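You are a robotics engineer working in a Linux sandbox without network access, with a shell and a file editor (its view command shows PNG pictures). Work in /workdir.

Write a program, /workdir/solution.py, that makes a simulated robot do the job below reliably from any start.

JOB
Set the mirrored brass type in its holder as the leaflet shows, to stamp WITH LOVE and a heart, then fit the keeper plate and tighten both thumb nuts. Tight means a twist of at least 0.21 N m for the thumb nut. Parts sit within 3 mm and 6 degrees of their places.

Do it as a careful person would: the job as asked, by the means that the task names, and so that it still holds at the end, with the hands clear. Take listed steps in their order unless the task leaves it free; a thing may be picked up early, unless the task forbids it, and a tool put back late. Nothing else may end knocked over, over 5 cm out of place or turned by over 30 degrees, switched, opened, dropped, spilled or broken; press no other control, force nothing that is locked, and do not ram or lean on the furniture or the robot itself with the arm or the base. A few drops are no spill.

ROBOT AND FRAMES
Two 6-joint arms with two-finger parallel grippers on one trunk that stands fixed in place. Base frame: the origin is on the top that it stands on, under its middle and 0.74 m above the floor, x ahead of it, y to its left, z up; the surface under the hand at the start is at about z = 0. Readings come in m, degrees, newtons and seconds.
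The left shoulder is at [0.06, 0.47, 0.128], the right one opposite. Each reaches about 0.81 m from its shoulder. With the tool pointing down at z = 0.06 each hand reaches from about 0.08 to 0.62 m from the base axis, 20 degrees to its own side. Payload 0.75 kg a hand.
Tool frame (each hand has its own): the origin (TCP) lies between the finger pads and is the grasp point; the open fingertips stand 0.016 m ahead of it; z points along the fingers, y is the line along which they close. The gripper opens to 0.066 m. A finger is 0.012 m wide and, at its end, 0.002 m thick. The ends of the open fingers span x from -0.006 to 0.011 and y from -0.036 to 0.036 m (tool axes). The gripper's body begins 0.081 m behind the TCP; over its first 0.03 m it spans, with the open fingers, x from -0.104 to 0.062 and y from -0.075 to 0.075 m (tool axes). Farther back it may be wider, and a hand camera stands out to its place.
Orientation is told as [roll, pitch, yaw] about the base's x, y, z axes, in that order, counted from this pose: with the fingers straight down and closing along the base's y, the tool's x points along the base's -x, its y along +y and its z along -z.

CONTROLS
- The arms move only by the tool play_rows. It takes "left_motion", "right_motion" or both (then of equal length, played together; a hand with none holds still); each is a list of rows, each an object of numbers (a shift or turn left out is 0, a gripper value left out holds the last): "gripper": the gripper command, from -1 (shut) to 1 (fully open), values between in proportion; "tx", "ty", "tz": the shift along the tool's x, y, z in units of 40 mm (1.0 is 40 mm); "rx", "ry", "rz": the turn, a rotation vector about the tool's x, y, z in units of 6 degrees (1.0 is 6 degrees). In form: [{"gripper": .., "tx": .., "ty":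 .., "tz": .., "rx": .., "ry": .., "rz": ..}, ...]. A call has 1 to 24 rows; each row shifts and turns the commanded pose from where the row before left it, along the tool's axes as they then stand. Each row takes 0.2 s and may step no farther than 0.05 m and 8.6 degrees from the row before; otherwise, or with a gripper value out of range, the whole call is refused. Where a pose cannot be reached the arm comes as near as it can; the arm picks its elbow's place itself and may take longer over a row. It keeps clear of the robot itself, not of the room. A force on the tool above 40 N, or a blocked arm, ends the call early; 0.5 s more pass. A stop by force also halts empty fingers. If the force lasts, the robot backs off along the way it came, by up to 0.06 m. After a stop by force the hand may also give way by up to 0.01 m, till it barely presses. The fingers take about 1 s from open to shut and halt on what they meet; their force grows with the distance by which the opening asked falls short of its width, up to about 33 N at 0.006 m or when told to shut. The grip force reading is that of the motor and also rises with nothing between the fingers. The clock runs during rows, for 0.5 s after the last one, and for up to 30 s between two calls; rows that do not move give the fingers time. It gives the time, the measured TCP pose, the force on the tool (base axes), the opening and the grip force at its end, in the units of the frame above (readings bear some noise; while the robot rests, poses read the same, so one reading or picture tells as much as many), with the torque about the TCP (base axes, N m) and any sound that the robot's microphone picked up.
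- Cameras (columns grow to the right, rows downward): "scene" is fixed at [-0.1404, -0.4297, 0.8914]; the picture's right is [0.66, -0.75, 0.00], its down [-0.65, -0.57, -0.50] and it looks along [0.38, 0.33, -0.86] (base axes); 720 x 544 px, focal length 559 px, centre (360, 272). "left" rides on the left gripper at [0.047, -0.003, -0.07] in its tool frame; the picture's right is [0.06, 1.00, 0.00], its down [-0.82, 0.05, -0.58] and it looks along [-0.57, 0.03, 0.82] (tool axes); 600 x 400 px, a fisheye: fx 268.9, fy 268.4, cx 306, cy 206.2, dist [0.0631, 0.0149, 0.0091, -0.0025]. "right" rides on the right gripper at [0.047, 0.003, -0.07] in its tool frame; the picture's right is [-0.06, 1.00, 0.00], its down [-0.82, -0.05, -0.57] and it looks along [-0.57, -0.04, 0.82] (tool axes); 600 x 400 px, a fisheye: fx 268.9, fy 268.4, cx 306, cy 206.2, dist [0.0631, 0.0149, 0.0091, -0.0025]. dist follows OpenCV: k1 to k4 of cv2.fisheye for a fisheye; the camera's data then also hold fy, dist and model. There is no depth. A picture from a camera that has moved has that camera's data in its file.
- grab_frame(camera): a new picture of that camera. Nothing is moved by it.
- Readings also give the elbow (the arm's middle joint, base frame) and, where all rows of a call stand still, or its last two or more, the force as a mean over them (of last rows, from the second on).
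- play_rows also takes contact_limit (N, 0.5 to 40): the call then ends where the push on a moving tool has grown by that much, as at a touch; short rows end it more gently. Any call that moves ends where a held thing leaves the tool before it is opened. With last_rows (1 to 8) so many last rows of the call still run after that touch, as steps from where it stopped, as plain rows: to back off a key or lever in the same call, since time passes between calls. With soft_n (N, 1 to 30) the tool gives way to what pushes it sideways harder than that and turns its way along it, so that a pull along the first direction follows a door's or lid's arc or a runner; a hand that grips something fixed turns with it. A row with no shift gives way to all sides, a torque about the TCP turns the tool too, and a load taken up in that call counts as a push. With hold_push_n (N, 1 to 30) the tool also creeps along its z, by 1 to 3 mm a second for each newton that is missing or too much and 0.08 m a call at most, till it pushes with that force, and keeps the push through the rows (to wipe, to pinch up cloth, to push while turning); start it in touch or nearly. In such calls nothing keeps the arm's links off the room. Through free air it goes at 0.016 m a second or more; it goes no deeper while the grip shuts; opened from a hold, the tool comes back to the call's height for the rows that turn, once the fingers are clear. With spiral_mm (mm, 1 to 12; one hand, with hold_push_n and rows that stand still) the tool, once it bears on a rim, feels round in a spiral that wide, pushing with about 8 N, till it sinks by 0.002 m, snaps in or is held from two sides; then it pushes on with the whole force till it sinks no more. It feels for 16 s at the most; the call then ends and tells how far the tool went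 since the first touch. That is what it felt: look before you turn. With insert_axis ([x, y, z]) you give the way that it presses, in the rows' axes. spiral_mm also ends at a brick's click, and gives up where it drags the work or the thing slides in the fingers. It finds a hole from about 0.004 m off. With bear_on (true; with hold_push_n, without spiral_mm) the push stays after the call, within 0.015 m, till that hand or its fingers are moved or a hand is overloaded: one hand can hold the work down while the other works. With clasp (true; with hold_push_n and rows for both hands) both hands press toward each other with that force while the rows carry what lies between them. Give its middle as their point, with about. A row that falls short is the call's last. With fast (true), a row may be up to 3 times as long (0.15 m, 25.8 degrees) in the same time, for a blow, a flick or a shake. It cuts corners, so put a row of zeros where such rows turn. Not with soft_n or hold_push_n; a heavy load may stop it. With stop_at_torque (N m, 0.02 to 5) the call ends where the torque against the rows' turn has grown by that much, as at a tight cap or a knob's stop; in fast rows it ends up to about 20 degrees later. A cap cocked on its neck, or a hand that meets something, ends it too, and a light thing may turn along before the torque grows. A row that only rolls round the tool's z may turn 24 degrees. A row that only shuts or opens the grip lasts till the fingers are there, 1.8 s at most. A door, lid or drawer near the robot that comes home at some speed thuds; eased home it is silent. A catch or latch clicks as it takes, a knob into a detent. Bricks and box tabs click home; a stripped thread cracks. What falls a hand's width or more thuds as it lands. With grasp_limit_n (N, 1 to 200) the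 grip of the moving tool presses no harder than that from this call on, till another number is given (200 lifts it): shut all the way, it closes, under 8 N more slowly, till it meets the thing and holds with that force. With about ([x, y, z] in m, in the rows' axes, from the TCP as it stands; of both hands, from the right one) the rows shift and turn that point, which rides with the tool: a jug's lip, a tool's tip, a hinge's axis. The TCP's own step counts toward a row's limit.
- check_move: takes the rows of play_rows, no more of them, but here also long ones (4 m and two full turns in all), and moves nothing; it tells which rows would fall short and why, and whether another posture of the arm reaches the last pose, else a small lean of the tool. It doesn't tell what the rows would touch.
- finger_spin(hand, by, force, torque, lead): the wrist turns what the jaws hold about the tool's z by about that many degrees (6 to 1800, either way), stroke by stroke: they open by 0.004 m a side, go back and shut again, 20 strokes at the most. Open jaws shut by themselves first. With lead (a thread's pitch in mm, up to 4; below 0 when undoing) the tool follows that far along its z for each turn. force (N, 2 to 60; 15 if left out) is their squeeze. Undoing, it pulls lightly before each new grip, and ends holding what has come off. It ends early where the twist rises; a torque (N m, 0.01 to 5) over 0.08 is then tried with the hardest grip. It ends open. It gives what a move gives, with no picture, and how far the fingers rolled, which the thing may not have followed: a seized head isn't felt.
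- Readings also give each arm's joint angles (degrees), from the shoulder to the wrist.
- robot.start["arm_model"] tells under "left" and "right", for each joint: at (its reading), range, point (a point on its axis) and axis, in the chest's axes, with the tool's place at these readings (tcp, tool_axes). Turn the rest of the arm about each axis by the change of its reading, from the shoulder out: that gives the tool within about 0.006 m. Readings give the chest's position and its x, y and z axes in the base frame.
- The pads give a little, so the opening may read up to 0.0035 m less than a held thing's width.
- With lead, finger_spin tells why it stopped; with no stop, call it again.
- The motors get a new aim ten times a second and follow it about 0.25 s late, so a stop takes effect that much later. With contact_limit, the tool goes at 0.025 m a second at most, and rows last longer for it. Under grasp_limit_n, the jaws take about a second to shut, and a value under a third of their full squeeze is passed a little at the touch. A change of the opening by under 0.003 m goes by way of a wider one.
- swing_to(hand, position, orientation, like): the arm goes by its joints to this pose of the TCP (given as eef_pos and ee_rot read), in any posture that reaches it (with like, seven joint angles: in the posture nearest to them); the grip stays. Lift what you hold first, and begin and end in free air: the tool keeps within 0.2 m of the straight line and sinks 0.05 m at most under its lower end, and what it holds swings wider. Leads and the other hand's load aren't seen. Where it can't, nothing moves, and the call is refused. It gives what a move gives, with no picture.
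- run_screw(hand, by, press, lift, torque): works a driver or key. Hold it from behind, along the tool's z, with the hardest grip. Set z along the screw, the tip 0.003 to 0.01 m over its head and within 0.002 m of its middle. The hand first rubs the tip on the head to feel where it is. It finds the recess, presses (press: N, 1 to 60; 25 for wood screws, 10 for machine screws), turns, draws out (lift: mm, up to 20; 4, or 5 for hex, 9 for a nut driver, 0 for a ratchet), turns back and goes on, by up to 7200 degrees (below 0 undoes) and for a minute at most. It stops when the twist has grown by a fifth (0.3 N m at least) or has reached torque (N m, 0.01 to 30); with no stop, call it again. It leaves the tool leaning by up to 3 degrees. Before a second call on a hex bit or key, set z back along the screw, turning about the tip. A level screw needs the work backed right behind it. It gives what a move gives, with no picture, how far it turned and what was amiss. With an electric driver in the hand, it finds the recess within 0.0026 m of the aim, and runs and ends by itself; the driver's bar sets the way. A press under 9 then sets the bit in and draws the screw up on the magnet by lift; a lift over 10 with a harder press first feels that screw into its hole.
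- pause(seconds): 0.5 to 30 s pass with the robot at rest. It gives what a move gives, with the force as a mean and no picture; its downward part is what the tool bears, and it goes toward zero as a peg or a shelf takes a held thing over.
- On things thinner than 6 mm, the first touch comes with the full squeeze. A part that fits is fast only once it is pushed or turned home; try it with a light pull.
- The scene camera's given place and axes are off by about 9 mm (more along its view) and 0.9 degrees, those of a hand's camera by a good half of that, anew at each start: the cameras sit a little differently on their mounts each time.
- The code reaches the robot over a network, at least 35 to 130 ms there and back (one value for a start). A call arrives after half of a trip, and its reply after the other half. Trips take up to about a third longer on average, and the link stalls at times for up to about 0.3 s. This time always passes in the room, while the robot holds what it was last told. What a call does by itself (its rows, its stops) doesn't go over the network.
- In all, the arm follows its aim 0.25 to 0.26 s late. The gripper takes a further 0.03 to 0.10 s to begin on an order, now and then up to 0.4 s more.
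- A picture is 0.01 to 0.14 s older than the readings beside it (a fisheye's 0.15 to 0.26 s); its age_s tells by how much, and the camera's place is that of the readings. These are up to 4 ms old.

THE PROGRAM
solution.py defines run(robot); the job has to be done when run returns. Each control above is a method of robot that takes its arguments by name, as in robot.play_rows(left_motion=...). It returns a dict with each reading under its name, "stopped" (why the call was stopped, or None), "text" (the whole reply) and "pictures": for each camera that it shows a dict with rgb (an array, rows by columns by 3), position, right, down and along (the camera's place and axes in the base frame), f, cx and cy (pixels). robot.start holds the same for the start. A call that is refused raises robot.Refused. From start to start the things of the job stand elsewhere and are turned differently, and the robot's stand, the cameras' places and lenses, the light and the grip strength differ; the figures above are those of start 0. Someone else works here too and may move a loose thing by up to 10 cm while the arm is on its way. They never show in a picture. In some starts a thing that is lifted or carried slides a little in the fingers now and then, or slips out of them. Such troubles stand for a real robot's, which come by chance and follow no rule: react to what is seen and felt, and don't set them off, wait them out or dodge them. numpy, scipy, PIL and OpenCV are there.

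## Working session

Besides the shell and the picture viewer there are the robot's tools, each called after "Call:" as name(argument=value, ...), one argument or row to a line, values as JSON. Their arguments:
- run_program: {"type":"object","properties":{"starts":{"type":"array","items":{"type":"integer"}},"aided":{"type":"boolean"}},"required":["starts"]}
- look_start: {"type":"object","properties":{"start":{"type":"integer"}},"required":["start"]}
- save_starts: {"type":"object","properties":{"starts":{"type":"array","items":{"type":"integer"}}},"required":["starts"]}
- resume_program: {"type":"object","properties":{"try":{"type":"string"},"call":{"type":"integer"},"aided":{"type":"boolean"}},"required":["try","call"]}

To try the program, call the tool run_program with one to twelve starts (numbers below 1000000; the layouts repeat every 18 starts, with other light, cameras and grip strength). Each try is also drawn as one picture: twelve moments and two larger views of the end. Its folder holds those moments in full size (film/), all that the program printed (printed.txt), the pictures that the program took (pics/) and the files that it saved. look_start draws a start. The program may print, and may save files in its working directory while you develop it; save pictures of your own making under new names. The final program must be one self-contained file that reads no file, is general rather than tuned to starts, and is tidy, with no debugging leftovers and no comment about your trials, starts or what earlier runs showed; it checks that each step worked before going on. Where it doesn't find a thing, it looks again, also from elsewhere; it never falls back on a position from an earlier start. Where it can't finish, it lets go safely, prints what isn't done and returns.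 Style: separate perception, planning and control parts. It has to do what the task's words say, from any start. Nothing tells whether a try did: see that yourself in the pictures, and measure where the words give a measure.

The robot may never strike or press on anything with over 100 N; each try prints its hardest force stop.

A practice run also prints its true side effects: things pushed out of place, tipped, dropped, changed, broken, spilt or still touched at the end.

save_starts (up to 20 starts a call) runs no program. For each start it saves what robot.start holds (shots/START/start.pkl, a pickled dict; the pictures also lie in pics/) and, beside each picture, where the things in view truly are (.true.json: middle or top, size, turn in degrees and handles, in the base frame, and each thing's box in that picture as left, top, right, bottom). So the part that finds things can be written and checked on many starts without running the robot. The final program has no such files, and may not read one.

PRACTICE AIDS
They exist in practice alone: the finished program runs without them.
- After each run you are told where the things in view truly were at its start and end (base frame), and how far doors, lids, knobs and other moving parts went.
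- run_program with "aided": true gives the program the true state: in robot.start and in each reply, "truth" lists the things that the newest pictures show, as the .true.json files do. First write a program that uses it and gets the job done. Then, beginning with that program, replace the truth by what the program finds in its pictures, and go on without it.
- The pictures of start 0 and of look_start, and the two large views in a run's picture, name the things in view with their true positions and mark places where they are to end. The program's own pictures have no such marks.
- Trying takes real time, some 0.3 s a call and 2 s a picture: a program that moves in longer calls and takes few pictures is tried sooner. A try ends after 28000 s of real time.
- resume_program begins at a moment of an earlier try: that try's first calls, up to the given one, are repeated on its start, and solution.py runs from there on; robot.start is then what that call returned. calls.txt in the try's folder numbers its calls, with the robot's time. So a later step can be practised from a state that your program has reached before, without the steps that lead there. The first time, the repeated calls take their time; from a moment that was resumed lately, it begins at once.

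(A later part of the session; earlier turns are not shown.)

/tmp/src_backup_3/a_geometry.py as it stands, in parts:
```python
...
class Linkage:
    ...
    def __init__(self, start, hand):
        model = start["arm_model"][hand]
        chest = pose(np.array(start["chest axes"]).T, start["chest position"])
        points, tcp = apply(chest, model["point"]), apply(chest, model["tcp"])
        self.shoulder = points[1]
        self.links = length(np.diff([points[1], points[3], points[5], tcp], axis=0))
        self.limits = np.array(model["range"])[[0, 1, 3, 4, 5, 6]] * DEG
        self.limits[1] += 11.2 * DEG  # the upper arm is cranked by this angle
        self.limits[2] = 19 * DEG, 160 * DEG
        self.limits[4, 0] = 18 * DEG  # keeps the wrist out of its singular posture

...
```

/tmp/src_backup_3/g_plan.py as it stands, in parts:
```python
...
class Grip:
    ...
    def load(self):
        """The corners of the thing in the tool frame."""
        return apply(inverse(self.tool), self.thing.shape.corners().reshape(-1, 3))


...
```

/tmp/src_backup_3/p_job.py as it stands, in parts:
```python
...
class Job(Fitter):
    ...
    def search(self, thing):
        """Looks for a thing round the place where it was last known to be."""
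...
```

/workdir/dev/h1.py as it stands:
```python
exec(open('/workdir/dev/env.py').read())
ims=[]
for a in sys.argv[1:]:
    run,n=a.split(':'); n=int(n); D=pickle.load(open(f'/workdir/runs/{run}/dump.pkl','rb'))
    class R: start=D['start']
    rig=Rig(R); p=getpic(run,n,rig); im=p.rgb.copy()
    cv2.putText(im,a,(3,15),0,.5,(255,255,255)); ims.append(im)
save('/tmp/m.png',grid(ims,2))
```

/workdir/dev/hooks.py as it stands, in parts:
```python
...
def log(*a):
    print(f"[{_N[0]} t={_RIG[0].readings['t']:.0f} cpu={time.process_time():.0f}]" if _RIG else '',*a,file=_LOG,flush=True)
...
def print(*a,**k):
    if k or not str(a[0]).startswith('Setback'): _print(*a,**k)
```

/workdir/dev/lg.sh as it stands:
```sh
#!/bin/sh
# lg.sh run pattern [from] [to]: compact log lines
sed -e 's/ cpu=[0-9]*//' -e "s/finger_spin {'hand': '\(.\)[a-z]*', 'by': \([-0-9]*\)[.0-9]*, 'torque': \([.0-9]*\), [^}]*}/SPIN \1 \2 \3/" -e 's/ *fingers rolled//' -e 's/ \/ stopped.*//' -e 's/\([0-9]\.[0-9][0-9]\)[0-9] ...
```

```bash
cd /workdir; sed -n 196,275p src/e_things.py; cat dev/m_f.py dev/m_g.py dev/p1.py; cat dev/ed.py
```

```text
def search_block(pictures, seed, ground, others):
    """The block that best explains the brass round a seed, and the mean area that it explains."""
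    views = best_views(pictures, seed, 5)
    if not views:
        return None, 0.0
    others = [other for other in others if length(other.middle - seed) < 90 * MM]
    places = ground_grid((-12 * MM, 13 * MM), (-12 * MM, 13 * MM), 0, 2 * MM).reshape(-1, 3) + seed
    places[:, 2] = ground(places)
    origin = places[len(places) // 2]
    guesses = [(shape, pose(rot_z(yaw * DEG), origin) @ rest)
               for shape in (LETTER, BLANK) for kind, rest in enumerate(rest_poses(shape))
               for yaw in range(0, 360 if kind > 1 else 180, 15)]
    scores = sum(cover_scores(view, guesses, places - origin, others) for view in views)
    best, found, shares = scores.max(1), [], []
    for index in np.argsort(-best):
        shape, where = guesses[index]
        if len(found) == 5 or found and best[index] < 0.7 * best.max():
            break
        where = shift(*places[scores[index].argmax()] - origin) @ where
        if not any(b.shape is shape and alike(b.pose, where) for b in found):
            found.append(Thing(shape, where))
            shares.append(fit_block(views, found[-1], (5, 2.5), trust_about(where, ON_TABLE)))
    fitted = [(block.shape, block.pose) for block in found]
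    areas = np.mean([cover_scores(view, fitted, np.zeros((1, 3)), others) for view in views], 0)[:, 0]
    choice = np.argmax(areas * (np.array(shares) + 0.5) * [1 - 0.15 * (b.pose[2, 2] < -0.9) for b in found])
    found[choice].views = views
    return found[choice], float(areas[choice])


def find_blocks(pictures, area, ground, known):
    """Finds the blocks in an area (ranges of x and y) that are not among the known ones."""
    grid = ground_grid(*area, 0, 4 * MM)
    grid[..., 2] = ground(grid) + 9 * MM
    votes, count = 0, 0
    for picture in pictures:
        pixels = picture.project(grid)
        shown = picture.shows(pixels)
        votes = votes + (brass_vote(picture.sample(pixels)) > 0) * shown
        count = count + shown
    votes = cv2.blur((votes / (count + 0.2)).astype(np.float32), (2, 2))
    seeds = list(grid[votes > 0.5][np.argsort(-votes[votes > 0.5])])
    blocks = []
    while seeds:
        seed = seeds.pop(0)
        if any(box_distance(apply(inverse(b.pose), seed), b.shape.boxes).min() < 6 * MM for b in known + blocks):
            continue
        block, size = search_block(pictures, seed, ground, known + blocks)
        if size > 60:
            blocks.append(block)
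        seeds = [s for s in seeds if length(s - seed) > 10 * MM]
    return blocks


def round_edges(picture, where, points, facing):
    """Points on the rims and the flanks (facing 0) of a round thing, with their pixels and their normals."""
    tangents = np.where(facing[:, None] == 0, UP, unit(cross(UP, points)))
    pixels = picture.project(apply(where, points))
    along = unit(picture.project(apply(where, points + 1e-4 * tangents)) - pixels)
    return points, pixels, along[:, ::-1] * [-1, 1]


def nut_edges(picture, where):
    eye = apply(inverse(where), picture.camera[:3, 3])
    grazing = math.acos(min(NUT_RADIUS / length(eye[:2]), 1))
    flanks = [(heading(eye) + side * grazing, NUT_RADIUS, z * MM, 0) for side in (1, -1) for z in (5, 7, 9, 11)]
    angle, radius, height, facing = np.vstack([NUT_RIMS, flanks]).T
    spokes = np.column_stack([np.cos(angle), np.sin(angle), 0 * angle])
    points = radius[:, None] * spokes + height[:, None] * UP
    sights = unit(eye - points)
    passing = points + sights * (np.maximum(COLLAR_TOP - height, 0) / (np.abs(sights[:, 2]) + 1e-9))[:, None]
    on_side = ((sights * spokes).sum(1) > 0.1) & (radius > NUT_BORE) & (length(passing[:, :2]) > 0.99 * NUT_RADIUS)
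    on_face = facing * sights[:, 2] > 0.1
    points -= 0.5 * MM * spokes * (on_side & on_face)[:, None]  # the inner edge of a chamfer shows best
    seen = np.where(facing == 0, np.abs(sights[:, 2]) < 0.85, on_side | on_face)
    return round_edges(picture, where, points[seen], facing[seen])


def stud_edges(picture, where):
    angle, radius, height, facing = STUD_RIMS.T
# resume before the keeper: spoil the row, cock the first nut
def _tr(rig):
    r=rig.robot.grab_frame(camera='scene'); _N[0]+=1
    tr=r.get('truth') or []; tr=tr['things'] if isinstance(tr,dict) else tr; hy=[t for t in tr if 'holder' in t['name']][0]['centre'][1]
    ys=sorted(t['centre'][1]-hy for t in tr if 'block' in t['name'] and t['centre'][2]>.033)
    return np.round((np.array(ys)-(np.arange(len(ys))-4.5)*.0143)*1e3,1),' '.join(f"{_short(t['name'])[-6:][0].upper()}{np.round(np.array(t['centre'])*1e3).astype(int).tolist()}{t['yaw']:.0f}/{t['tilt']}".replace(', ',',') for t in tr if 'nut' in t['name'] or 'holder' in t['name'] or 'keeper' in t['name'])
_step=Job.step
def _st(self):
    _check(self); _dump(); log('TRUTH',*_tr(self.rig)); _step(self)
Job.step=_st
_sn=Job.start_nut
def _s2(self,hand,seat): _sn(self,hand,shift(*(((.0027,0),(0,.0027))[len(self.world.fitted)-1]),0)@seat)
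Job.start_nut=_s2
def run(robot):
    try:
        rig,world=_begin(robot); job=Job(rig,world)
        b=world.row[-1]; m=Planner(world,job.hands,b,[]).moves(b.pose,True)[0]; job.hover(m.hand,b.pose@m.grip.tool); job.grasp(m); job.shift_home(m.hand,shift(0,-.005,0)@slot_pose(9),.5)
        job.work(); job.leave(); log('END',job.undone(),*_tr(rig)); print('END',job.undone()); _check(job)
    except Exception: log(traceback.format_exc()); print('EXC')
    _dump()
# stress test without the row: nuts are dropped on purpose
def _tr(rig):
    r=rig.robot.grab_frame(camera='scene'); _N[0]+=1
    tr=r.get('truth') or []; tr=tr['things'] if isinstance(tr,dict) else tr
    _DATA.setdefault('truth',{})[_N[0]]=tr
    return ' '.join(f"{_short(t['name'])[-6:][0].upper()}{np.round(np.array(t['centre'])*1e3).astype(int).tolist()}{t['yaw']:.0f}/{t['tilt']}".replace(', ',',') for t in tr if 'nut' in t['name'] or 'holder' in t['name'] or 'keeper' in t['name'])
_S=int(os.getcwd().split('start')[-1].split('_')[0]); _R=np.random.default_rng(_S); _TODO=[(_S//18+_S)%4,(_S//18+_S+1+_S//4%3)%4]
_step2=Job.step
def _st2(self):
    log('TRUTH',_tr(self.rig)); _step2(self)
Job.step=_st2
def _keeper(self,hand,seat):
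    world=self.world
    self.bring(hand, world.holder.pose @ shift(55 * MM, 0, 0) @ seat); self.line_up(hand,seat,(0,0,24),(1,1,2))
    spot=self.thread_on(hand,seat,[(0,0),(1,0),(-1,0),(0,1.5),(0,-1.5),(2,0),(-2,0),(0,3),(0,-3)],19,11)
    if spot and any(self.steer(hand, seat, (*spot, 1), step=3 * MM, touch=True)[2] < height for height in (4, 7)):
        world.fitted.append(world.keeper); return self.let_go(hand, world.holder.pose @ seat)
    raise Setback('keeper')
Job.fit_keeper=_keeper
def _drop(self,hand):
    hand.grip(.05); hand.rig.call('pause',seconds=1); hand.grip(0); hand.rise(); log('DROPPED',_tr(self.rig)); self.check_hold(hand)
_fn=Job.fetch_nut
def _f2(self,nut):
    w=self.world
    if not(_TODO and nut.standing and len(_TODO)+len(w.tight)==2): return _fn(self,nut)
    kind=_TODO.pop(0); log('SCENARIO',kind); pl=Planner(w,self.hands,nut,[w.holder.pose]); moves=[m for m in pl.moves(nut.pose,False) if m.ease>.8]
    if kind<2:
        side = -w.seat(w.fitted[1])[1, 3] if w.fitted[1:] else w.seat(nut)[1, 3]; y=math.copysign(STUD_OFFSET,side); a=_R.uniform(0,6.3)
        at=shift(_R.uniform(-.015,.015),y*_R.uniform(.3,.9),.07) if kind==0 else shift(.008*math.cos(a),y+.008*math.sin(a),STUD_TOP+.003)
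        T=[w.holder.pose@t for t in turned(at,range(0,360,30))]; moves=[m for m in moves if m.grip.square]
    else:
        T=[shift(*r[:2,3],r[2,3]+.035)@nut_rest((85,135)[kind-2]*DEG,heading(r[:3,0]))@pose(rot_z(s*DEG)) for r in pl.rests()[0][:60] for s in range(0,360,30)]; moves=[m for m in moves if tilt_of(-m.grip.tool[:3,2])>35*DEG][:6]
    for m in moves:
        for t in T:
            if (t@m.grip.tool)[2,2]<(-.05 if kind==3 else -.5) and pl.room.access(m.hand.eye,t@m.grip.tool,finger_skin(.05),m.grip.load)>.5:
                self.approach(m); self.pick(m); self.hover(m.hand,t@m.hand.held.tool); m.hand.carry(t); return _drop(self,m.hand)
    log('NO SCENARIO'); return _fn(self,nut)
Job.fetch_nut=_f2
def run(robot):
    try:
        rig,world=_begin(robot); job=Job(rig,world); log('world',[(t.name,np.round(t.middle*1e3).astype(int).tolist(),round(tilt_of(t.pose[:3,2])/DEG)) for t in world.nuts])
        ROW.clear(); job.row_checks=0
        job.work(); job.leave(); log('END',job.undone(),_tr(rig)); print('END',job.undone()); _check(job)
    except Exception: log(traceback.format_exc()); print('EXC')
    _dump()
exec(open('/workdir/dev/env.py').read())
eyes,P,ps,W,T=loadsurvey('007_start2')
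class H:
    def __init__(s,n,side): s.name,s.side,s.eye,s.failed=n,side,eyes[n],[]; s.eye.set(np.zeros(18))
hands=[H('left',1),H('right',-1)]
def mkworld(s,leaf=.17):
    T=truth(s); k=T['keeper']['centre']; board=shift(k[0]-.02,k[1],0); h=T['holder']
    hp=pose(rot_z(wrap(2*(h['yaw']+90)*DEG)/2)@rot_y(-h['tilt']*DEG*(s!=14)),h['centre'])@shift(0,0,-.019)
    w=World(dict(board=board,holder=hp,keeper=board@shift(.02,0,.02)),shift(k[0]-.02+leaf,k[1],0)@LEAFLET_LEAN,[(.06,.47),(.06,-.47)])
    for n,t in T.items():
        if n in('holder','keeper') or n[:4]=='type': continue
        c=np.array(t['centre'],float)
        if n[:3]=='nut':
            d=c-board[:3,3]; o=np.array([np.sign(d[0]),0,0]) if abs(d[0])-.12>abs(d[1])-.31 else np.array([0,np.sign(d[1]),0])
            w.loose.append(Thing(NUT,pose(rotation(cross(UP,o)*t['tilt']*DEG),c)@shift(0,0,-.0065),'nut')); continue
        sh=BLANK if n=='blank' else LETTER; c[2]=t['foot_top_z'][0]; R=rest_poses(sh)[{0:0,90:2,95:3}[t['tilt']]]
        b=Thing(sh,pose(rot_z((t['yaw']+90+FLIP*(t['tilt']>0))*DEG),c)@R,n.upper() if len(n)==1 else n); w.loose.append(b)
    return w
FLIP=int(os.environ.get('FLIP',0))
for s in map(int,sys.argv[1:] or range(18)):
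    w=mkworld(s); out=[]; t0=time.process_time()
    for i,n in enumerate(ROW+['keeper','nut','nut']):
        th=w.keeper if n=='keeper' else next(t for t in w.loose if t.name==n)
        if n=='keeper': goals=[w.holder.pose@pose(rot_z(a*DEG),(0,0,RAIL_TOP)) for a in(0,180)]
        elif n=='nut': goals=[w.holder.pose@pose(rot_z(a*DEG),(0,STUD_OFFSET*(1 if i==11 else -1),STUD_TOP)) for a in range(0,360,30)]
        else: goals=[w.holder.pose@slot_pose(i)@pose(rot_z(a*DEG)) for a in((0,180) if n in SYMMETRIC else(0,))]
        o=''
        for step in range(5):
            pl=Planner(w,hands,th,goals); m=pl.plan()
            if not m: o+='**NONE'; break
            where,fin=pl.place(m.hand,m.grip); lean=lambda p:round(tilt_of(-(p@m.grip.tool)[:3,2])/DEG)
            o+=m.hand.name[0]+(f'{m.ease:.1f}'[1:] if m.ease<.9 else '')+(f'/{lean(th.pose)}>{lean(where)}' if lean(th.pose)>9 or lean(where)>9 else '')+('' if fin else f'({where[0,3]*100:.0f},{where[1,3]*100:.0f})')
            th.pose=where
            if fin: break
        th.pose=goals[0]
        if th in w.loose: w.loose.remove(th)
        (w.row if i<10 else w.fitted).append(th); out.append(f'{n[:2]}:{o}')
    print(s,f'{time.process_time()-t0:.0f}s',' '.join(out),flush=True)
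def sub(f,a,b,cnt=1):
    s=open(f).read(); assert s.count(a)>=1,(f,a); open(f,'w').write(s.replace(a,b,cnt))
def between(f,a,b,new):
    s=open(f).read(); i=s.index(a); j=s.index(b,i) if b else len(s); open(f,'w').write(s[:i]+new+s[j:])
B,C,D,T,F,G,M,N,P=(f'/workdir/src/{x}.py' for x in('b_models','c_vision','d_calibrate','e_things','f_world','g_plan','m_control','n_skills','p_job'))
```

```bash
cd /workdir; cat runs/03[12]_start*/log.txt | grep -E "\]   row \[" | grep -vE "row \[\]" | grep -v "^.*blank:\[[^]]*\] " | sed -e 's/ cpu=[0-9]*//' | cut -c1-70 | awk '{print}' | head -50; cat runs/03[12]_start*/log.txt | grep -cE "\]   row \["
```

```text
[165 t=276]   row ['W'] W:[-0.44 -0.6 ]0 I:[-0.56 -1.02]-1 T:[-0.62 -0
[184 t=305]   row ['W', 'I'] W:[-0.44 -0.6 ]0 I:[-0.56 -1.02]-1 T:[-0.
[222 t=365]   row ['W', 'I', 'T', 'H'] W:[-1.17 -0.1 ]-1 I:[-0.73 -0.6
[237 t=388]   row ['W', 'I', 'T', 'H'] W:[-1.17 -0.1 ]-1 I:[-0.73 -0.6
[255 t=416]   row ['W', 'I', 'T', 'H', 'L'] W:[-1.17 -0.1 ]-1 I:[-0.73
[300 t=562]   row ['W', 'I'] W:[-0.31  0.93]-0 I:[0.51 1.1 ]-1 T:[-0.1
[182 t=301]   row ['W'] W:[-0.55  0.13]-0 I:[-0.2  -0.45]-0 T:[-0.25 -
[214 t=355]   row ['W', 'I'] W:[-0.55  0.13]-0 I:[-0.2  -0.45]-0 T:[-0
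[231 t=380]   row ['W', 'I', 'T'] W:[-0.55  0.13]-0 I:[-0.2  -0.45]-0 
[247 t=405]   row ['W', 'I', 'T', 'H'] W:[-0.55  0.13]-0 I:[-0.2  -0.4
[260 t=469]   row ['W'] W:[-0.31  0.3 ]0 I:[-0.48  0.16]-0 T:[-0.46 -0
[319 t=565]   row ['W', 'I', 'T', 'H'] W:[-0.58  1.83]-2 I:[-0.49  0.7
[352 t=621]   row ['W', 'I', 'T', 'H'] W:[-0.58  1.83]-2 I:[-0.49  0.7
[368 t=646]   row ['W'] W:[-0.58  1.83]-2 I:[-0.59  0.52]-3 T:[-0.68  
[210 t=346]   row ['W', 'I', 'T', 'H'] W:[-0.84 -1.19]-2 I:[-0.61 -0.8
[276 t=468]   row ['W', 'I', 'T', 'H'] W:[-0.46 -0.42]-2 I:[ 0.1  -0.7
[292 t=493]   row ['W'] W:[-0.46 -0.42]-2 I:[ 0.16 -0.43]-4 T:[-0.33 -
[245 t=417]   row ['W'] W:[ 0.03 -0.48]-0 I:[-0.06 -0.17]-0 T:[-0.53 -
[261 t=441]   row ['W', 'I'] W:[ 0.03 -0.48]-0 I:[-0.06 -0.17]-0 T:[-0
[276 t=462]   row ['W', 'I', 'T'] W:[ 0.03 -0.48]-0 I:[-0.06 -0.17]-0 
[321 t=534]   row ['W', 'I', 'T', 'H'] W:[-0.35  0.48]-1 I:[-0.01  0.2
[339 t=566]   row ['W'] W:[-0.35  0.48]-1 I:[-0.19  0.88]-7 T:[-0.42  
[236 t=434]   row ['W'] W:[-0.    0.25]1 I:[-0.1  -0.41]0 T:[ 0.22 -0.
[283 t=506]   row ['W', 'I', 'T'] W:[-0.2   0.36]-1 I:[-0.16 -0.08]-1 
[300 t=534]   row ['W', 'I', 'T', 'H'] W:[-0.2   0.36]-1 I:[-0.16 -0.0
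[212 t=362]   row ['W', 'I', 'T', 'H'] W:[-1.89 -0.53]-3 I:[-0.96 -1.0
[251 t=430]   row ['W', 'I', 'T', 'H'] W:[-1.89 -0.53]-3 I:[-0.96 -1.0
[153 t=254]   row ['W'] W:[-0.58  0.16]0 I:[-0.17 -0.19]-0 T:[-0.23 -0
[220 t=362]   row ['W', 'I', 'T', 'H', 'L'] W:[-1.13  0.9 ]0 I:[-0.51 
[269 t=497]   row ['W', 'I'] W:[0.04 0.02]0 I:[-0.56 -0.43]-5 T:[ 0.03
[406 t=752]   row ['W', 'I', 'T', 'H'] W:[-0.14 -0.11]-1 I:[-0.54 -0.8
[235 t=425]   row ['W', 'I', 'T'] W:[-0.18 -0.12]-1 I:[-0.22 -0.28]1 T
[250 t=450]   row ['W'] W:[-0.18 -0.12]-1 I:[-0.3  0.5]2 T:[-0.23  1. 
[181 t=314]   row ['W', 'I'] W:[-0.48  0.4 ]-0 I:[-0.12 -0.09]-0 T:[ 0
[220 t=387]   row ['W', 'I', 'T'] W:[-0.48  0.4 ]-0 I:[-0.12 -0.09]-0 
[236 t=412]   row ['W', 'I', 'T', 'H'] W:[-0.48  0.4 ]-0 I:[-0.12 -0.0
[252 t=438]   row ['W', 'I', 'T', 'H'] W:[-0.48  0.4 ]-0 I:[-0.12 -0.0
[338 t=625]   row ['W'] W:[-0.04  0.36]-1 I:[ 0.01 -0.66]-3 T:[-0.2  -
[356 t=653]   row ['W', 'I'] W:[-0.04  0.36]-1 I:[ 0.01 -0.66]-3 T:[-0
[351 t=653]   row ['W', 'I'] W:[-0.68  0.38]-1 I:[-0.15 -0.18]-5 T:[ 0
[366 t=676]   row ['W', 'I', 'T'] W:[-0.68  0.38]-1 I:[-0.15 -0.18]-5 
[381 t=698]   row ['W', 'I', 'T', 'H'] W:[-0.68  0.38]-1 I:[-0.15 -0.1
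[399 t=727]   row ['W'] W:[-0.68  0.38]-1 I:[-0.22 -1.  ]1 T:[ 0.11 -1
[189 t=334]   row ['W', 'I', 'T', 'H'] W:[0.21 0.13]-1 I:[-0.03 -0.11]
[254 t=452]   row ['O'] W:[ 0.   -1.39]-1 I:[ 0.22 -1.65]-2 T:[-0.49 -
[287 t=510]   row ['W', 'I', 'T', 'H', 'L'] W:[ 0.   -1.39]-1 I:[ 0.22
[570 t=992]   row ['O', 'V'] W:[ 0.18 -3.27]-1 I:[ 0.37 -3.51]-1 T:[-0
[110 t=192]   row ['W'] W:[0.29 0.81]-0 I:[ 0.26 -0.32]0 T:[ 0.03 -0.1
[204 t=343]   row ['W', 'I', 'T', 'H'] W:[-0.01  0.46]0 I:[0.16 0.07]-
[154 t=284]   row ['W'] W:[-0.02 -0.12]0 I:[ 0.11 -0.91]-1 T:[ 0.06 -0
267
```

```bash
cd /workdir; W=260 dev/lg.sh 032_start79 'stock|survey|approach|pick|SETBACK|put|width' 250 640 | grep -v "was stopped" | cut -c1-260; cat dev/env.py | head -60
```

```text
[259 t=460] SETBACK the O does not stand in the slot
[267 t=475] stock [('O', [253, 82, 37], 0)]
[269 t=481] approach O O True True [ 0.35 0.63 -0. -0.02 0.05 13.7 ]
[271 t=484] pick O left ease 1.00 open 32 lean 0 err [-1.63 -0.07 -2.52 0.01 -0.41 -0.11]
[273 t=486] width -1.0 32.9
[290 t=517] approach V V True True [ 0.26 -1.3 0.01 0.01 -0.03 -0.88]
[292 t=520] pick V right ease 1.00 open 30 lean 0 err [-0.46 0.54 -1.42 -0.12 -0.22 0.02]
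[293 t=521] width -0.8 32.8
[298 t=530] put V [165. 30. 0.] [ 1.21 0.8 0.28 0.28 -0.13 -0.14]
[303 t=541] approach V V True True [ 1.05 0.25 -0. -0.01 -0.02 -0.45]
[305 t=544] pick V left ease 1.00 open 32 lean 0 err [-1.68 0.11 -0.94 0.02 -0.48 0.11]
[306 t=545] width -1.1 33.7
[307 t=547] SETBACK the V has slipped out
[315 t=561] stock [('V', [164, 29, 15], 0)]
[317 t=566] approach V V True True [ 0.21 0.02 -0. -0.02 -0.04 -2.11]
[319 t=570] pick V left ease 1.00 open 32 lean 0 err [-0.43 -0.11 -2.38 -0.2 -0.3 0.02]
[321 t=572] width -1.0 33.1
[340 t=603] put V [164.08 28.59 0.03] [-0.91 -0.24 -0.96 0.16 0.18 0.09]
[344 t=607] approach V V True True [-0.81 2.35 0. 0.01 -0.02 -0.03]
[346 t=610] pick V left ease 1.00 open 32 lean 0 err [-0.19 -0.51 -2.19 -0.07 -0.39 0.09]
[348 t=612] width -1.0 33.2
[359 t=631] put V [163.32 30.96 0.04] [-0.96 -0.09 -1.24 0.13 0.15 0.05]
[363 t=636] approach V V True True [-1.33 2.01 0. 0.02 -0.01 0.1 ]
[365 t=639] pick V left ease 1.00 open 32 lean 0 err [-1.21 -0.3 -1.79 -0.06 -0.41 0.18]
[366 t=640] width -1.0 33.1
[383 t=674] put V [162.04 33. 0.04] [ 0.23 -0.94 -0.73 0.16 0.08 0.01]
[387 t=679] approach V None False False [ 0.86 3.65 6.85 89.97 -1.12 -1.23]
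[389 t=683] approach V None False True [ 0.17 -0.01 0.28 0.01 -0.27 -0.01]
[391 t=687] pick None left ease 1.00 open 32 lean 0 err [-1.66 0.2 -2.17 -0.17 -0.28 0.11]
[393 t=689] width -0.9 33.0
[398 t=700] put None [178.29 67.33 6.88] [ 1.21 0.51 -1.09 0.24 -0.14 0.36]
[402 t=706] approach V None False True [ 1.31 -0. -1.05 0.01 0.26 0. ]
[404 t=710] pick None left ease 0.95 open 32 lean 40 err [ 1.71 1.14 -0.64 -0.05 -0.12 -0.08]
[405 t=711] width -0.9 32.4
[410 t=721] put None [165. 75. 0.] [-1.05 -1.24 0.76 -0.38 0.56 -0.27]
[414 t=728] approach V V True True [-0.39 -1.21 0. -0.01 -0.02 2.15]
[416 t=731] pick V left ease 1.00 open 32 lean 0 err [-0.97 -1.45 -2.16 0.29 -0.23 -0.18]
[418 t=733] width -1.2 33.4
[430 t=754] put V [165.85 74.06 0. ] [-0.43 -0.14 -0.16 0.01 0.2 -0.12]
[434 t=758] approach V V True True [-1.11 2.92 0. -0. -0.02 0.95]
[436 t=762] pick V left ease 1.00 open 32 lean 0 err [-0.55 -1.44 -1.95 0.44 -0.31 0.07]
[437 t=763] width -0.9 33.1
[448 t=782] put V [162.74 74.44 0.01] [-0.61 -0.63 0.76 -0.04 0.19 0.03]
[452 t=786] approach V V True True [-0.27 1.64 -0.01 0. -0.01 0.83]
[454 t=790] pick V left ease 1.00 open 32 lean 0 err [-0.67 -1.41 -1.94 0.27 -0.32 -0.3 ]
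[455 t=791] width -1.0 32.9
[470 t=818] put V [161.16 74.94 0. ] [-0.62 1.68 -1.22 0.24 0.02 0.3 ]
[474 t=821] approach V V True True [ 0.12 3.93 0. 0.02 -0.03 1.43]
[476 t=825] pick V left ease 1.00 open 32 lean 0 err [ 0.18 -0.76 -2.43 0.3 -0.12 -0.17]
[478 t=827] width -1.0 32.8
[489 t=846] put V [157.68 76.77 0.01] [ 0.03 -1.55 -0.34 -0.38 0.07 -0.03]
[493 t=850] approach V V True True [ 0.17 1.73 0. 0.02 -0.01 0.88]
[495 t=853] pick V left ease 1.00 open 32 lean 0 err [-0.77 -0.56 -1.74 0.26 -0.34 0.01]
[496 t=855] width -1.2 32.9
[497 t=857] SETBACK the V has slipped out
[505 t=872] stock [(None, [169, 108, 9], 95)]
[508 t=880] approach V None False True [-0. -0.07 0.47 -0.13 0.03 -0. ]
[510 t=883] pick None left ease 1.00 open 30 lean 45 err [-1.91 0.18 -0.43 -0.07 -0. 0.23]
[511 t=884] width -1.2 32.6
[517 t=896] put None [240. 225. 8.] [ 1.63 -2.28 5.36 -0.63 -0.89 -0.19]
[521 t=902] approach V V True True [-0.52 -1.37 -0.01 -0.03 -0.03 -0.55]
[523 t=905] pick V left ease 1.00 open 32 lean 0 err [-1.68 0. -1.4 0.03 -0.33 -0.19]
[524 t=906] width -1.0 32.2
[525 t=909] SETBACK the V has slipped out
[533 t=924] stock [('S', [354, 255, 23], 0), ('heart', [120, 261, 15], 0), ('N', [299, 255, 23], 0), ('A', [244, 286, 23], 0), ('V', [239, 225, 23], 0)]
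[535 t=930] approach V V True True [ 0.6 -0.57 -0.01 -0.02 -0.04 2.28]
[537 t=933] pick V left ease 1.00 open 32 lean 0 err [-0.06 -0.22 -2.19 0.03 -0.25 0.21]
[539 t=935] width -0.8 32.7
[550 t=954] put V [239.93 224.48 8.01] [ 0.15 -0.15 -0.31 -0.2 0.02 0.09]
[554 t=959] approach V V True True [-0.05 2.83 -0.02 -0.03 0. 0.14]
[556 t=962] pick V left ease 1.00 open 32 lean 0 err [-0.16 0.26 -1.51 -0.19 -0.05 0.05]
[557 t=963] width -1.2 33.3
[575 t=1000] SETBACK the V does not stand in the slot
[583 t=1015] stock [(None, [254, 87, 31], 95)]
[585 t=1021] approach V None False True [-0.03 0.48 -0. 1.5 -0. 0.12]
[589 t=1026] pick None left ease 0.31 open 20 lean 5 err [ -4.81 1. -17.85 -0.52 -1.38 -0.07]
[590 t=1027] SETBACK the left hand does not get down to the block
[593 t=1034] approach V None False True [ 0.09 -0.68 -1.02 -1.02 -0.02 -0.08]
[596 t=1038] pick None left ease 0.31 open 20 lean 5 err [ 3.22 1.57 -17.24 0.14 1.1 0.64]
[598 t=1040] width -0.3 32.7
[603 t=1052] put None [178.25 67.35 10.42] [ 3.33 -1.39 2.07 -0.11 -0.27 -0.37]
[607 t=1060] approach V None False False [ -2.22 -2.51 26.34 179.11 -0.02 15.12]
[609 t=1066] approach V None False True [ 0.02 0.07 -0.23 0.8 -0.01 0.07]
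[611 t=1070] pick None left ease 1.00 open 30 lean 5 err [-0.01 -1.54 -0.72 0.07 -0.1 -0.06]
[612 t=1071] width -1.0 33.3
[617 t=1082] put None [178.25 67.35 10.42] [-0.34 0.51 0.17 -0.11 0.17 0.28]
[621 t=1090] approach V None False True [-0.1 -0.23 -0.54 -0.25 1.28 -0.03]
[623 t=1094] pick None left ease 1.00 open 30 lean 46 err [-1.22 -0.79 -0.3 -0.37 -0.11 -0.1 ]
[624 t=1095] width -1.1 33.2
[629 t=1105] put None [240. 225. 8.] [ 0.34 -0.88 0.3 -0.41 -0.21 0.02]
[633 t=1111] approach V V True True [ -0.65 -0.56 -0.02 0. 0.08 179.34]
[635 t=1114] pick V left ease 1.00 open 32 lean 0 err [-0.56 -0.82 -1.9 0.17 -0.18 0.1 ]
[636 t=1115] width -0.8 32.9
import os; os.environ['OPENBLAS_NUM_THREADS']='1'
import glob,pickle,json,sys,time,os
for _f in sorted(glob.glob('/workdir/src/[a-y]_*.py')): exec(compile(open(_f).read(),_f,'exec'))
np.set_printoptions(linewidth=220,precision=2,suppress=True,sign=" ",floatmode="fixed")
def rd(r,h): a=np.array(r[h+'_ee_rot'])*DEG; return tool_pose(r[h+'_eef_pos'],a[2],a[1],a[0])
def save(f,a): cv2.imwrite(f,a[...,::-1] if a.ndim==3 else a)
def grid(ims,cols):
    ims=list(ims)
    while len(ims)%cols: ims.append(np.zeros_like(ims[0]))
    return np.vstack([np.hstack(ims[i:i+cols]) for i in range(0,len(ims),cols)])
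def dots(a,uv,sc=1,col=(255,0,0),r=1):
    for u in np.reshape(uv,(-1,2)): cv2.circle(a,tuple(np.round(((u+.5)*sc-.5)*8).astype(int)),int(8*r),col,-1,cv2.LINE_AA,3)
def short(n): return n.replace('letter ','').replace(' type block','').replace('steel type ','').replace('black ','').replace('thumb ','').replace(' plate','')
def truth(s):
    d={}
    for f in glob.glob(f'/workdir/shots/{s%18}/pics/*.true.json'):
        for t in json.load(open(f))['things']:
            k=short(t['name']); d[k+str(t['centre'][1]) if k in('nut','type') or k[:4]=='type' else k]=t
    if 'keeper' in d:
        kx,ky,_=d['keeper']['centre']
        for k,(x,y) in dict(s=(.01,.2),n=(-.045,.2),a=(-.1,.23)).items(): d.setdefault(k,dict(centre=[kx+x,ky+y,.025],yaw=-90,tilt=0,foot_top_z=[.008,.042]))
    return d
def load5(s):
    log=pickle.load(open(f'/workdir/runs/005_start{s}/log.pkl','rb')); st=log[0][2]; last=st
    eyes={h:Eye(Linkage(st,h),st['pictures'][h],rd(st,h)) for h in('left','right')}; P={h:[] for h in eyes}
    for name,kw,r in log[1:]:
        if name=='grab_frame':
            h=kw['camera']; P[h].append(Picture(r['pictures'][h]['rgb'],eyes[h],eyes[h].linkage.solve(rd(last,h)),last[h+'_gripper_width']))
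        elif 'left_eef_pos' in r: last=r
    return eyes,P
def loadrun(run,cal=True,tags=None):
    "dump, eyes, pictures of a run"
    D=pickle.load(open(f'/workdir/runs/{run}/dump.pkl','rb')); st=D['start']
    eyes={h:Eye(Linkage(st,h),st['pictures'][h],rd(st,h)) for h in('left','right')}
    if cal:
        for h,e in eyes.items(): e.set(D['eyes'][h][0]); e.mount=D['eyes'][h][1]
    P=[]; F={h:sorted(glob.glob(f'/workdir/runs/{run}/pics/*_{h}.png'),key=lambda f:int(os.path.basename(f).split('_')[0]))[1:] for h in eyes}
    for n,h,q,w,tag in D['pics']:
        f=F[h].pop(0)
        if tags is not None and not tags(tag): continue
        p=Picture(cv2.imread(f)[...,::-1],eyes[h],q,w); p.n,p.hand,p.tag,p.file=n,h,tag,f; p.cover_fingers(); P.append(p)
    return D,eyes,P
SURV=['007_start2','007_start9','008_start1','008_start15','008_start16','008_start6','006_start4']+[f'005_start{s}' for s in(3,5,7,8,10,11)]
def loadsurvey(run):
    "calibrated survey (cached): eyes, pictures, poses, W, truth"
    s=int(run.split('start')[1]); f=f'/tmp/sv_{run}.pkl'
    if run[:3]=='005': eyes,P=load5(s); P=P['left']+P['right']
    else: D,eyes,P=loadrun(run,False,lambda t:t in('survey',None))
    if os.path.exists(f):
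        ps,E,C=pickle.load(open(f,'rb'))
        for h,e in eyes.items(): e.set(E[h][0]); e.mount,e.balance=E[h][1:]
        for p,c in zip(P,C): p.camera=c; p.cover_fingers()
    else:
        ps=calibrate(list(eyes.values()),P); pickle.dump((ps,{h:(e.values,e.mount,e.balance) for h,e in eyes.items()},[p.camera for p in P]),open(f,'wb'))
    T=truth(s); kc=np.array(T['keeper']['centre']); W=pose(rot_z(heading(ps['board'][:3,0])*(s!=15))); W[:2,3]=(ps['keeper'][:3,3]-W[:3,:3]@kc)[:2]
    return eyes,P,ps,W,T
def groundof(ps): return lambda p: np.where((np.abs(apply(inverse(ps['board']),p)[...,:2])<BOARD[1,:2]).all(-1),8*MM,0.)
def wire(a,p,shape,where,sc=1,o=(0,0),col=(255,0,0)):
    _,px,_,outer=shape.outline(p,where,False); dots(a,px[outer]-o,sc,col,.8); dots(a,px[~outer]-o,sc,(0,255,255),.6)
_h=open('/workdir/dev/hooks.py').read(); exec(_h[_h.index('def _restore'):_h.index('def _begin')])
```

```bash
cd /workdir; python3 dev/h1.py $(python3 - <<'E'
import pickle
D=pickle.load(open('/workdir/runs/032_start79/dump.pkl','rb'))
ns=[p[0] for p in D['pics'] if 200<p[0]<206 or 570<p[0]<587]
print(' '.join(f'032_start79:{n}' for n in ns[:8]))
E
)
```

```text
(no output)
```

View /tmp/m.png

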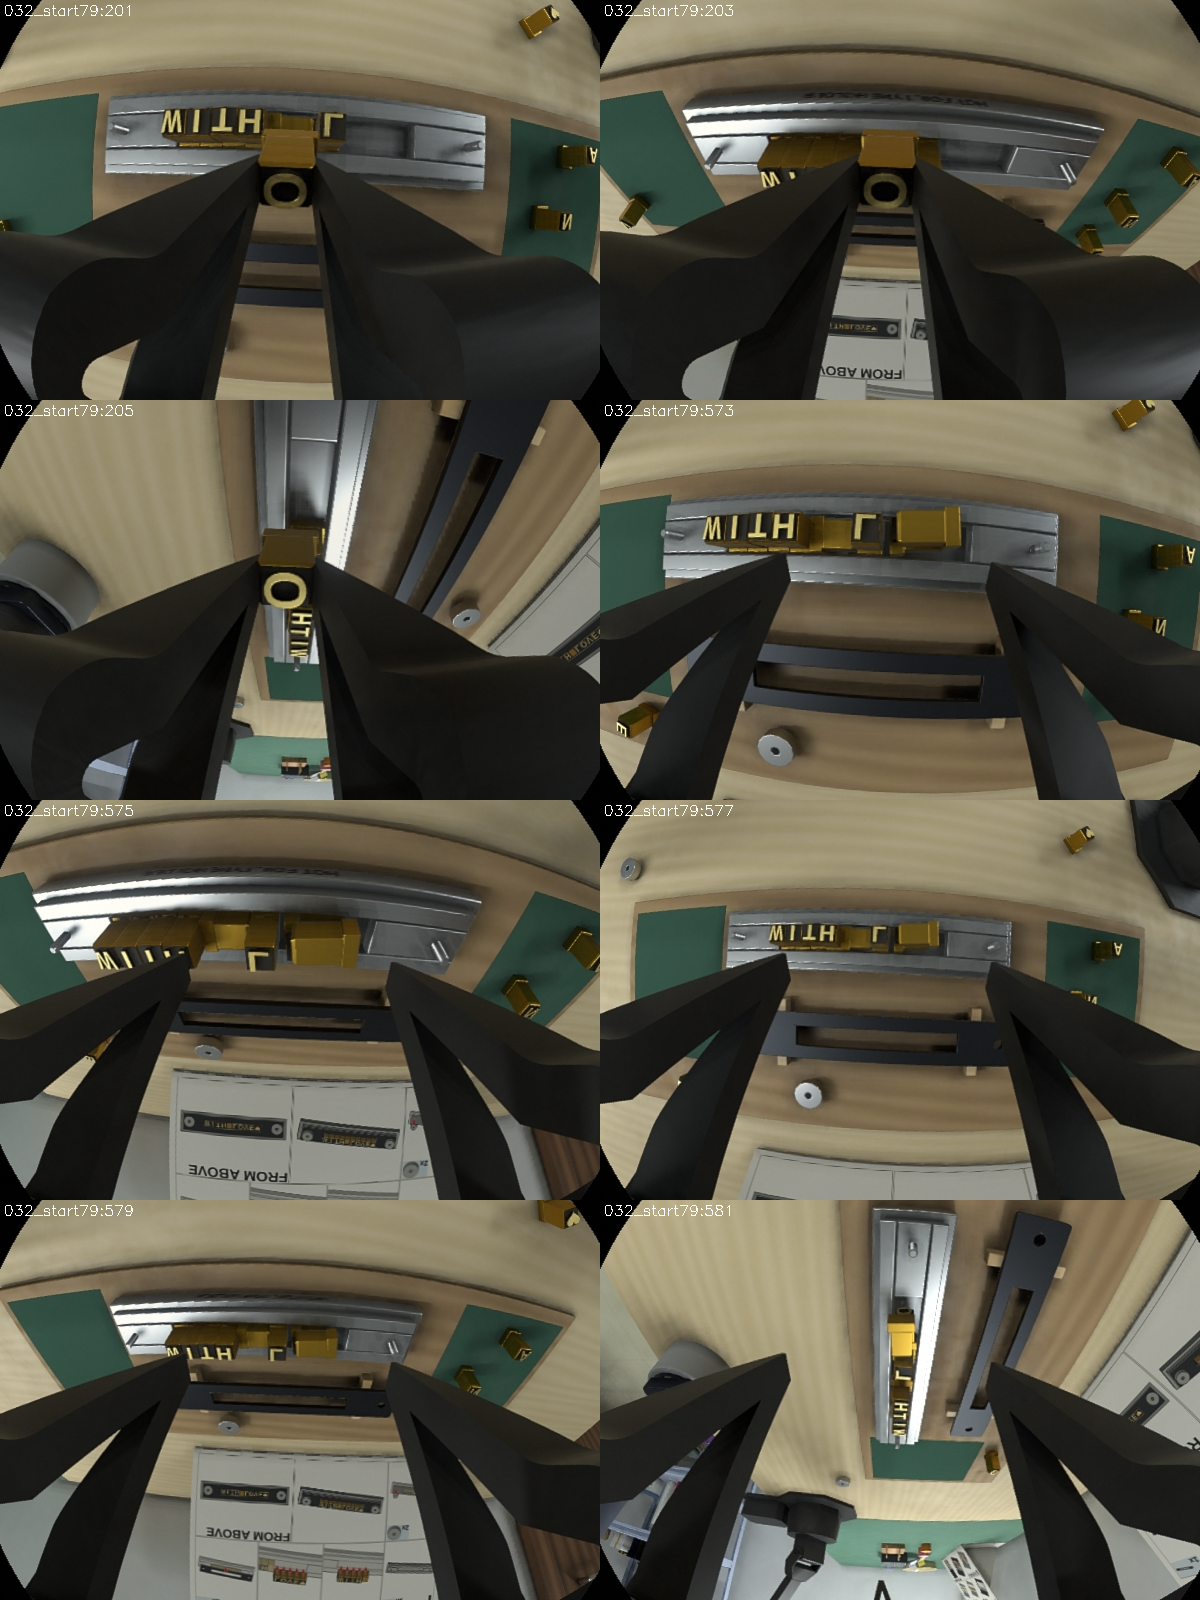

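```bash
cd /workdir; cp -r src /tmp/src_backup_4; cat runs/03[12]_start*/log.txt | grep -E "misses" | sed -e 's/.*misses//' | awk '{n=0; for(i=1;i<=NF;i++) if($i=="-") n++; if(n>1) print}' | head -30; cat runs/03[12]_start*/log.txt | grep -c misses
python3 - <<'E'
import re,glob,numpy as np
bad=0;tot=0
for f in sorted(glob.glob('/workdir/runs/03[012]_start*/log.txt')):
    run=[];prev=None
    for l in list(open(f))+['']:
        m=re.search(r'steer \[([^\]]*)\] \[([^\]]*)\]',l)
        cur=m and m.group(1)
        if m and cur==prev: run.append(m)
        else:
            if len(run)>=4:
                o=np.array(run[0].group(1).split(),float)
                if o[2] in(40,4,0): print(f.split('/')[-2],o,[np.round(np.array(r.group(2).split(),float)-o,1).tolist() for r in run[-2:]])
            if run and float(run[0].group(1).split()[2]) in(40,4,0): tot+=1
            run=[m] if m else []
        prev=cur
print(tot)
E
```

```text
 -0.2 -0.6 -0.5 -0.8 - 0.2 -0.3 -0.6 -0.9 -
 -0.6 -1.0 -0.8 -1.0 - 0.0 -0.3 -0.7 -1.0 -
 -0.7 -1.0 -0.9 -1.2 - -0.1 -0.7 -1.0 -1.2 -
 -0.4 -0.7 -0.5 -0.8 - 0.2 -0.2 -0.5 -0.9 -
 1.1 - 1.0 0.8 - 0.2 -0.2 -0.6 -1.0 0.1
 -0.1 -0.7 -1.0 -0.8 - -1.7 -2.1 -2.4 -2.9 -
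 0.2 -0.7 -0.6 -1.3 - -0.5 -0.9 -1.2 -1.6 -
 - -1.0 -1.6 - - -0.9 - -1.7 - -
 - -1.1 -1.5 -2.0 - -0.7 -0.7 -1.2 -0.6 0.3
 - -0.2 -0.3 -0.8 - -0.1 -0.4 -0.6 -0.0 0.8
 - - -1.3 -1.6 - -2.4 -2.2 -0.5 -0.8 -0.3
 - - -1.2 -1.5 - -2.0 -1.9 -0.1 -0.5 -0.0
 - - -1.7 -0.6 - -1.1 -1.1 -0.4 -0.8 -0.4
 - - -0.9 0.3 - -0.4 -0.8 0.1 -0.4 0.0
 - - -1.6 -0.6 - -0.7 -1.0 -0.4 -0.7 -0.6
 0.2 0.0 -0.4 -0.8 - -1.3 -1.9 -2.3 - -
 -0.8 -0.5 -0.8 -1.1 - -1.6 -2.0 -2.4 -2.7 -
 0.1 -0.1 -0.4 -0.9 - -0.1 -0.6 -0.8 -1.0 -
 -0.8 -0.6 -0.9 -1.2 - -0.3 -0.8 -0.9 -1.2 -
 0.7 0.2 -0.2 -0.6 - 0.1 -0.6 -0.7 - -
 -0.1 -0.3 -0.7 -1.1 - -0.5 -1.1 -1.2 -1.4 -
 -0.3 - -1.3 0.4 - -0.3 -0.6 -0.6 -1.0 -
 -0.1 - -1.0 0.6 - -0.1 -0.3 -0.6 -1.0 -
 -0.2 - -0.7 0.5 - -0.3 -0.5 -0.8 -1.2 -
 -0.2 - -1.0 0.4 - -0.3 -0.4 -0.8 -1.2 -
 0.5 0.3 -0.3 -0.1 - -0.8 -1.0 -0.9 -0.8 -
 -0.2 -0.6 -1.0 -0.2 - -0.8 -1.3 -1.6 -2.1 -
 - -0.6 -1.0 -0.4 - 0.4 0.4 0.0 -0.3 0.1
 - -1.0 -1.3 -0.8 - -0.0 0.0 -0.4 -0.6 -0.3
 - -0.2 -0.5 -0.7 - -0.5 -0.8 -1.3 -1.5 -0.4
109
030_start0 [1.4 0.  4. ] [[0.0, -0.2, -2.9], [-0.0, -0.3, -2.8]]
030_start0 [0. 0. 4.] [[1.3, -0.5, -0.5], [1.1, 0.0, -0.6]]
030_start10 [0. 0. 4.] [[-0.9, 0.8, -0.1], [0.2, 1.4, 0.0]]
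030_start14 [0. 0. 4.] [[-1.7, 0.3, -1.5], [-0.8, 0.9, -0.1]]
030_start14 [0. 0. 4.] [[1.0, 0.2, 0.2], [1.4, 0.5, 0.4]]
030_start15 [0. 0. 4.] [[-0.3, 1.8, -1.8], [-0.3, -0.3, 0.6]]
030_start2 [0. 0. 4.] [[0.3, 1.0, 0.6], [-0.2, -0.0, 0.5]]
030_start2 [1.4 0.  4. ] [[0.2, -2.1, -1.5], [-0.9, -0.2, -1.2]]
030_start5 [0. 0. 4.] [[-1.0, -0.1, 0.4], [-1.0, -0.0, 0.4]]
030_start5 [-1.13  0.82  4.  ] [[0.5, 1.8, 3.3], [-0.6, -0.5, -0.5]]
030_start5 [ 0.43 -1.33  4.  ] [[0.0, -1.2, -1.5], [0.3, -1.6, -1.3]]
030_start8 [0. 0. 4.] [[-0.6, -2.1, 0.1], [-0.5, -0.5, -0.2]]
031_start56 [0. 0. 4.] [[0.7, -1.0, 0.5], [-0.6, 0.7, -0.8]]
031_start58 [0. 0. 4.] [[0.9, -0.0, 0.7], [1.1, -1.6, 0.5]]
031_start60 [0. 0. 4.] [[-1.1, 0.4, -0.2], [0.6, -0.5, -0.2]]
031_start62 [-1.13 -0.82  4.  ] [[1.0, -0.1, 0.1], [0.3, 0.4, 0.3]]
031_start62 [-2.1   1.53  4.  ] [[0.1, 0.9, 0.5], [0.2, 1.3, -0.0]]
031_start62 [0.8  2.47 4.  ] [[-0.5, 1.0, 0.3], [-0.1, -1.6, 0.1]]
031_start62 [-1.13 -0.82  4.  ] [[-0.8, -1.2, -1.9], [0.3, 0.4, -0.2]]
031_start68 [0. 0. 4.] [[-1.2, -0.9, -1.7], [-1.1, -0.8, -1.5]]
031_start68 [0. 0. 4.] [[-0.6, 0.1, -2.2], [-0.5, 0.2, -0.8]]
031_start70 [ 0.    3.75 40.  ] [[0.4, -0.9, -3.9], [-1.8, 2.0, 3.1]]
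031_start73 [-1.13  0.82  4.  ] [[1.3, -1.4, 0.8], [0.4, 0.0, 0.2]]
031_start73 [ 0.43 -1.33  4.  ] [[0.4, -0.8, 0.5], [1.4, -0.1, 0.7]]
031_start73 [-1.13 -0.82  4.  ] [[0.1, 1.1, -1.1], [-0.5, 0.6, -1.2]]
032_start75 [0. 0. 4.] [[0.1, 1.1, -0.8], [0.7, 0.3, -0.6]]
032_start77 [0. 0. 4.] [[0.6, 1.5, 0.5], [0.2, 0.3, -0.1]]
032_start79 [ 0.    4.23 40.  ] [[-2.4, -6.4, 0.6], [-2.4, -7.3, -4.1]]
032_start80 [0. 0. 4.] [[0.5, -0.7, -1.4], [0.4, -0.6, -0.8]]
032_start80 [0. 0. 4.] [[-0.8, 1.0, -0.3], [0.5, -1.0, -0.3]]
032_start83 [0. 0. 4.] [[0.4, -0.8, 0.0], [-0.5, 0.7, -0.4]]
032_start89 [0. 0. 4.] [[1.2, 1.4, -0.2], [0.7, 0.3, 0.1]]
467
```

```bash
cd /workdir; (python3 dev/p1.py > /tmp/p_old.txt 2>&1 &) ; sleep 5; sed -i 's/self.limits\[2\] = 19 \* DEG, 160 \* DEG/self.limits[2] = 24 * DEG, 160 * DEG  # leaves a centimetre of reach for corrections/' src/a_geometry.py; python3 dev/p1.py > /tmp/p_new.txt 2>&1; sleep 20; cut -d' ' -f1,3- /tmp/p_old.txt > /tmp/o; cut -d' ' -f1,3- /tmp/p_new.txt > /tmp/n; diff /tmp/o /tmp/n | cut -c1-260; grep -c NONE /tmp/n
```

```text
1,2c1,2
< 0 W:l(17,-3)r I:r T:r/20>20(15,-9)r H:r bl:l L:r O:l V:r E:r he:l ke:r nu:l nu:r
< 1 W:l I:r T:r H:l bl:l L:r O:l V:r.6 E:l he:l ke:l nu:l/14>30(12,14)l nu:l(23,-6)r
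---
> 0 W:l(17,-3)r I:r T:r/20>20(15,-9)r H:r bl:l(17,-3)r L:r O:l V:r E:r he:l ke:r nu:l nu:r
> 1 W:l I:r T:r H:l bl:l L:r O:l V:r.6 E:l he:l ke:l nu:l/24>40(12,14)l nu:l(23,-6)r
5,6c5,6
< 4 W:l I:r/20>20(20,-7)l/40>50(23,0)l T:r H:r bl:l L:r(23,-1)r O:l/30>30(23,0)r V:r E:r he:l ke:l nu:l nu:l(21,-7)r
< 5 W:l.4/45>50(17,9)l I:r T:l H:r bl:l.8 L:r(17,6)l O:l(18,7)l/40>50(17,8)l V:r(17,3)l E:r(17,5)l he:l ke:l nu:l/24>10(17,17)l nu:l.8
---
> 4 W:l I:r/20>20(20,-7)l/40>50(23,0)l T:r H:r bl:r L:r(23,-1)r O:l/30>30(23,0)r V:r E:r he:l ke:l nu:l nu:l(23,-1)r
> 5 W:l.4/45>50(17,9)l I:r T:l H:r bl:l.8 L:r(17,6)l O:l(18,7)l/40>50(17,8)l V:r(17,3)l E:r(17,5)l he:l ke:l nu:l/24>10(17,17)l nu:l/20>20(33,-9)r
11c11
< 10 W:l I:l/10>10(14,-12)r T:r H:r.8 bl:l L:r/15>15(33,-1)l.6/45>50(32,11)l O:l V:r(32,3)l E:r/40>50(32,11)l he:l ke:l nu:l/40>40(23,21)l nu:r
---
> 10 W:l I:l/10>10(32,0)l T:r H:r.8 bl:l L:r/15>15(33,-1)l.6/45>50(32,11)l O:l V:r/10>10(32,3)l E:r/40>50(32,11)l he:l ke:l nu:l/40>40(23,21)l nu:r
13c13
< 12 W:l(17,-1)r I:r T:l(17,-1)r H:r bl:l L:r(17,-3)r.7/40>50(17,-15)r O:r/10>10(17,-1)r V:r E:r he:l.9 ke:r nu:l nu:r
---
> 12 W:l(17,-1)r I:r T:l/10>10(17,-1)r H:r bl:l L:r.8/40>40(17,-13)r/50>40(17,-15)r O:r/10>10(17,-1)r V:r E:r he:l.9 ke:r nu:l nu:r
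0
```

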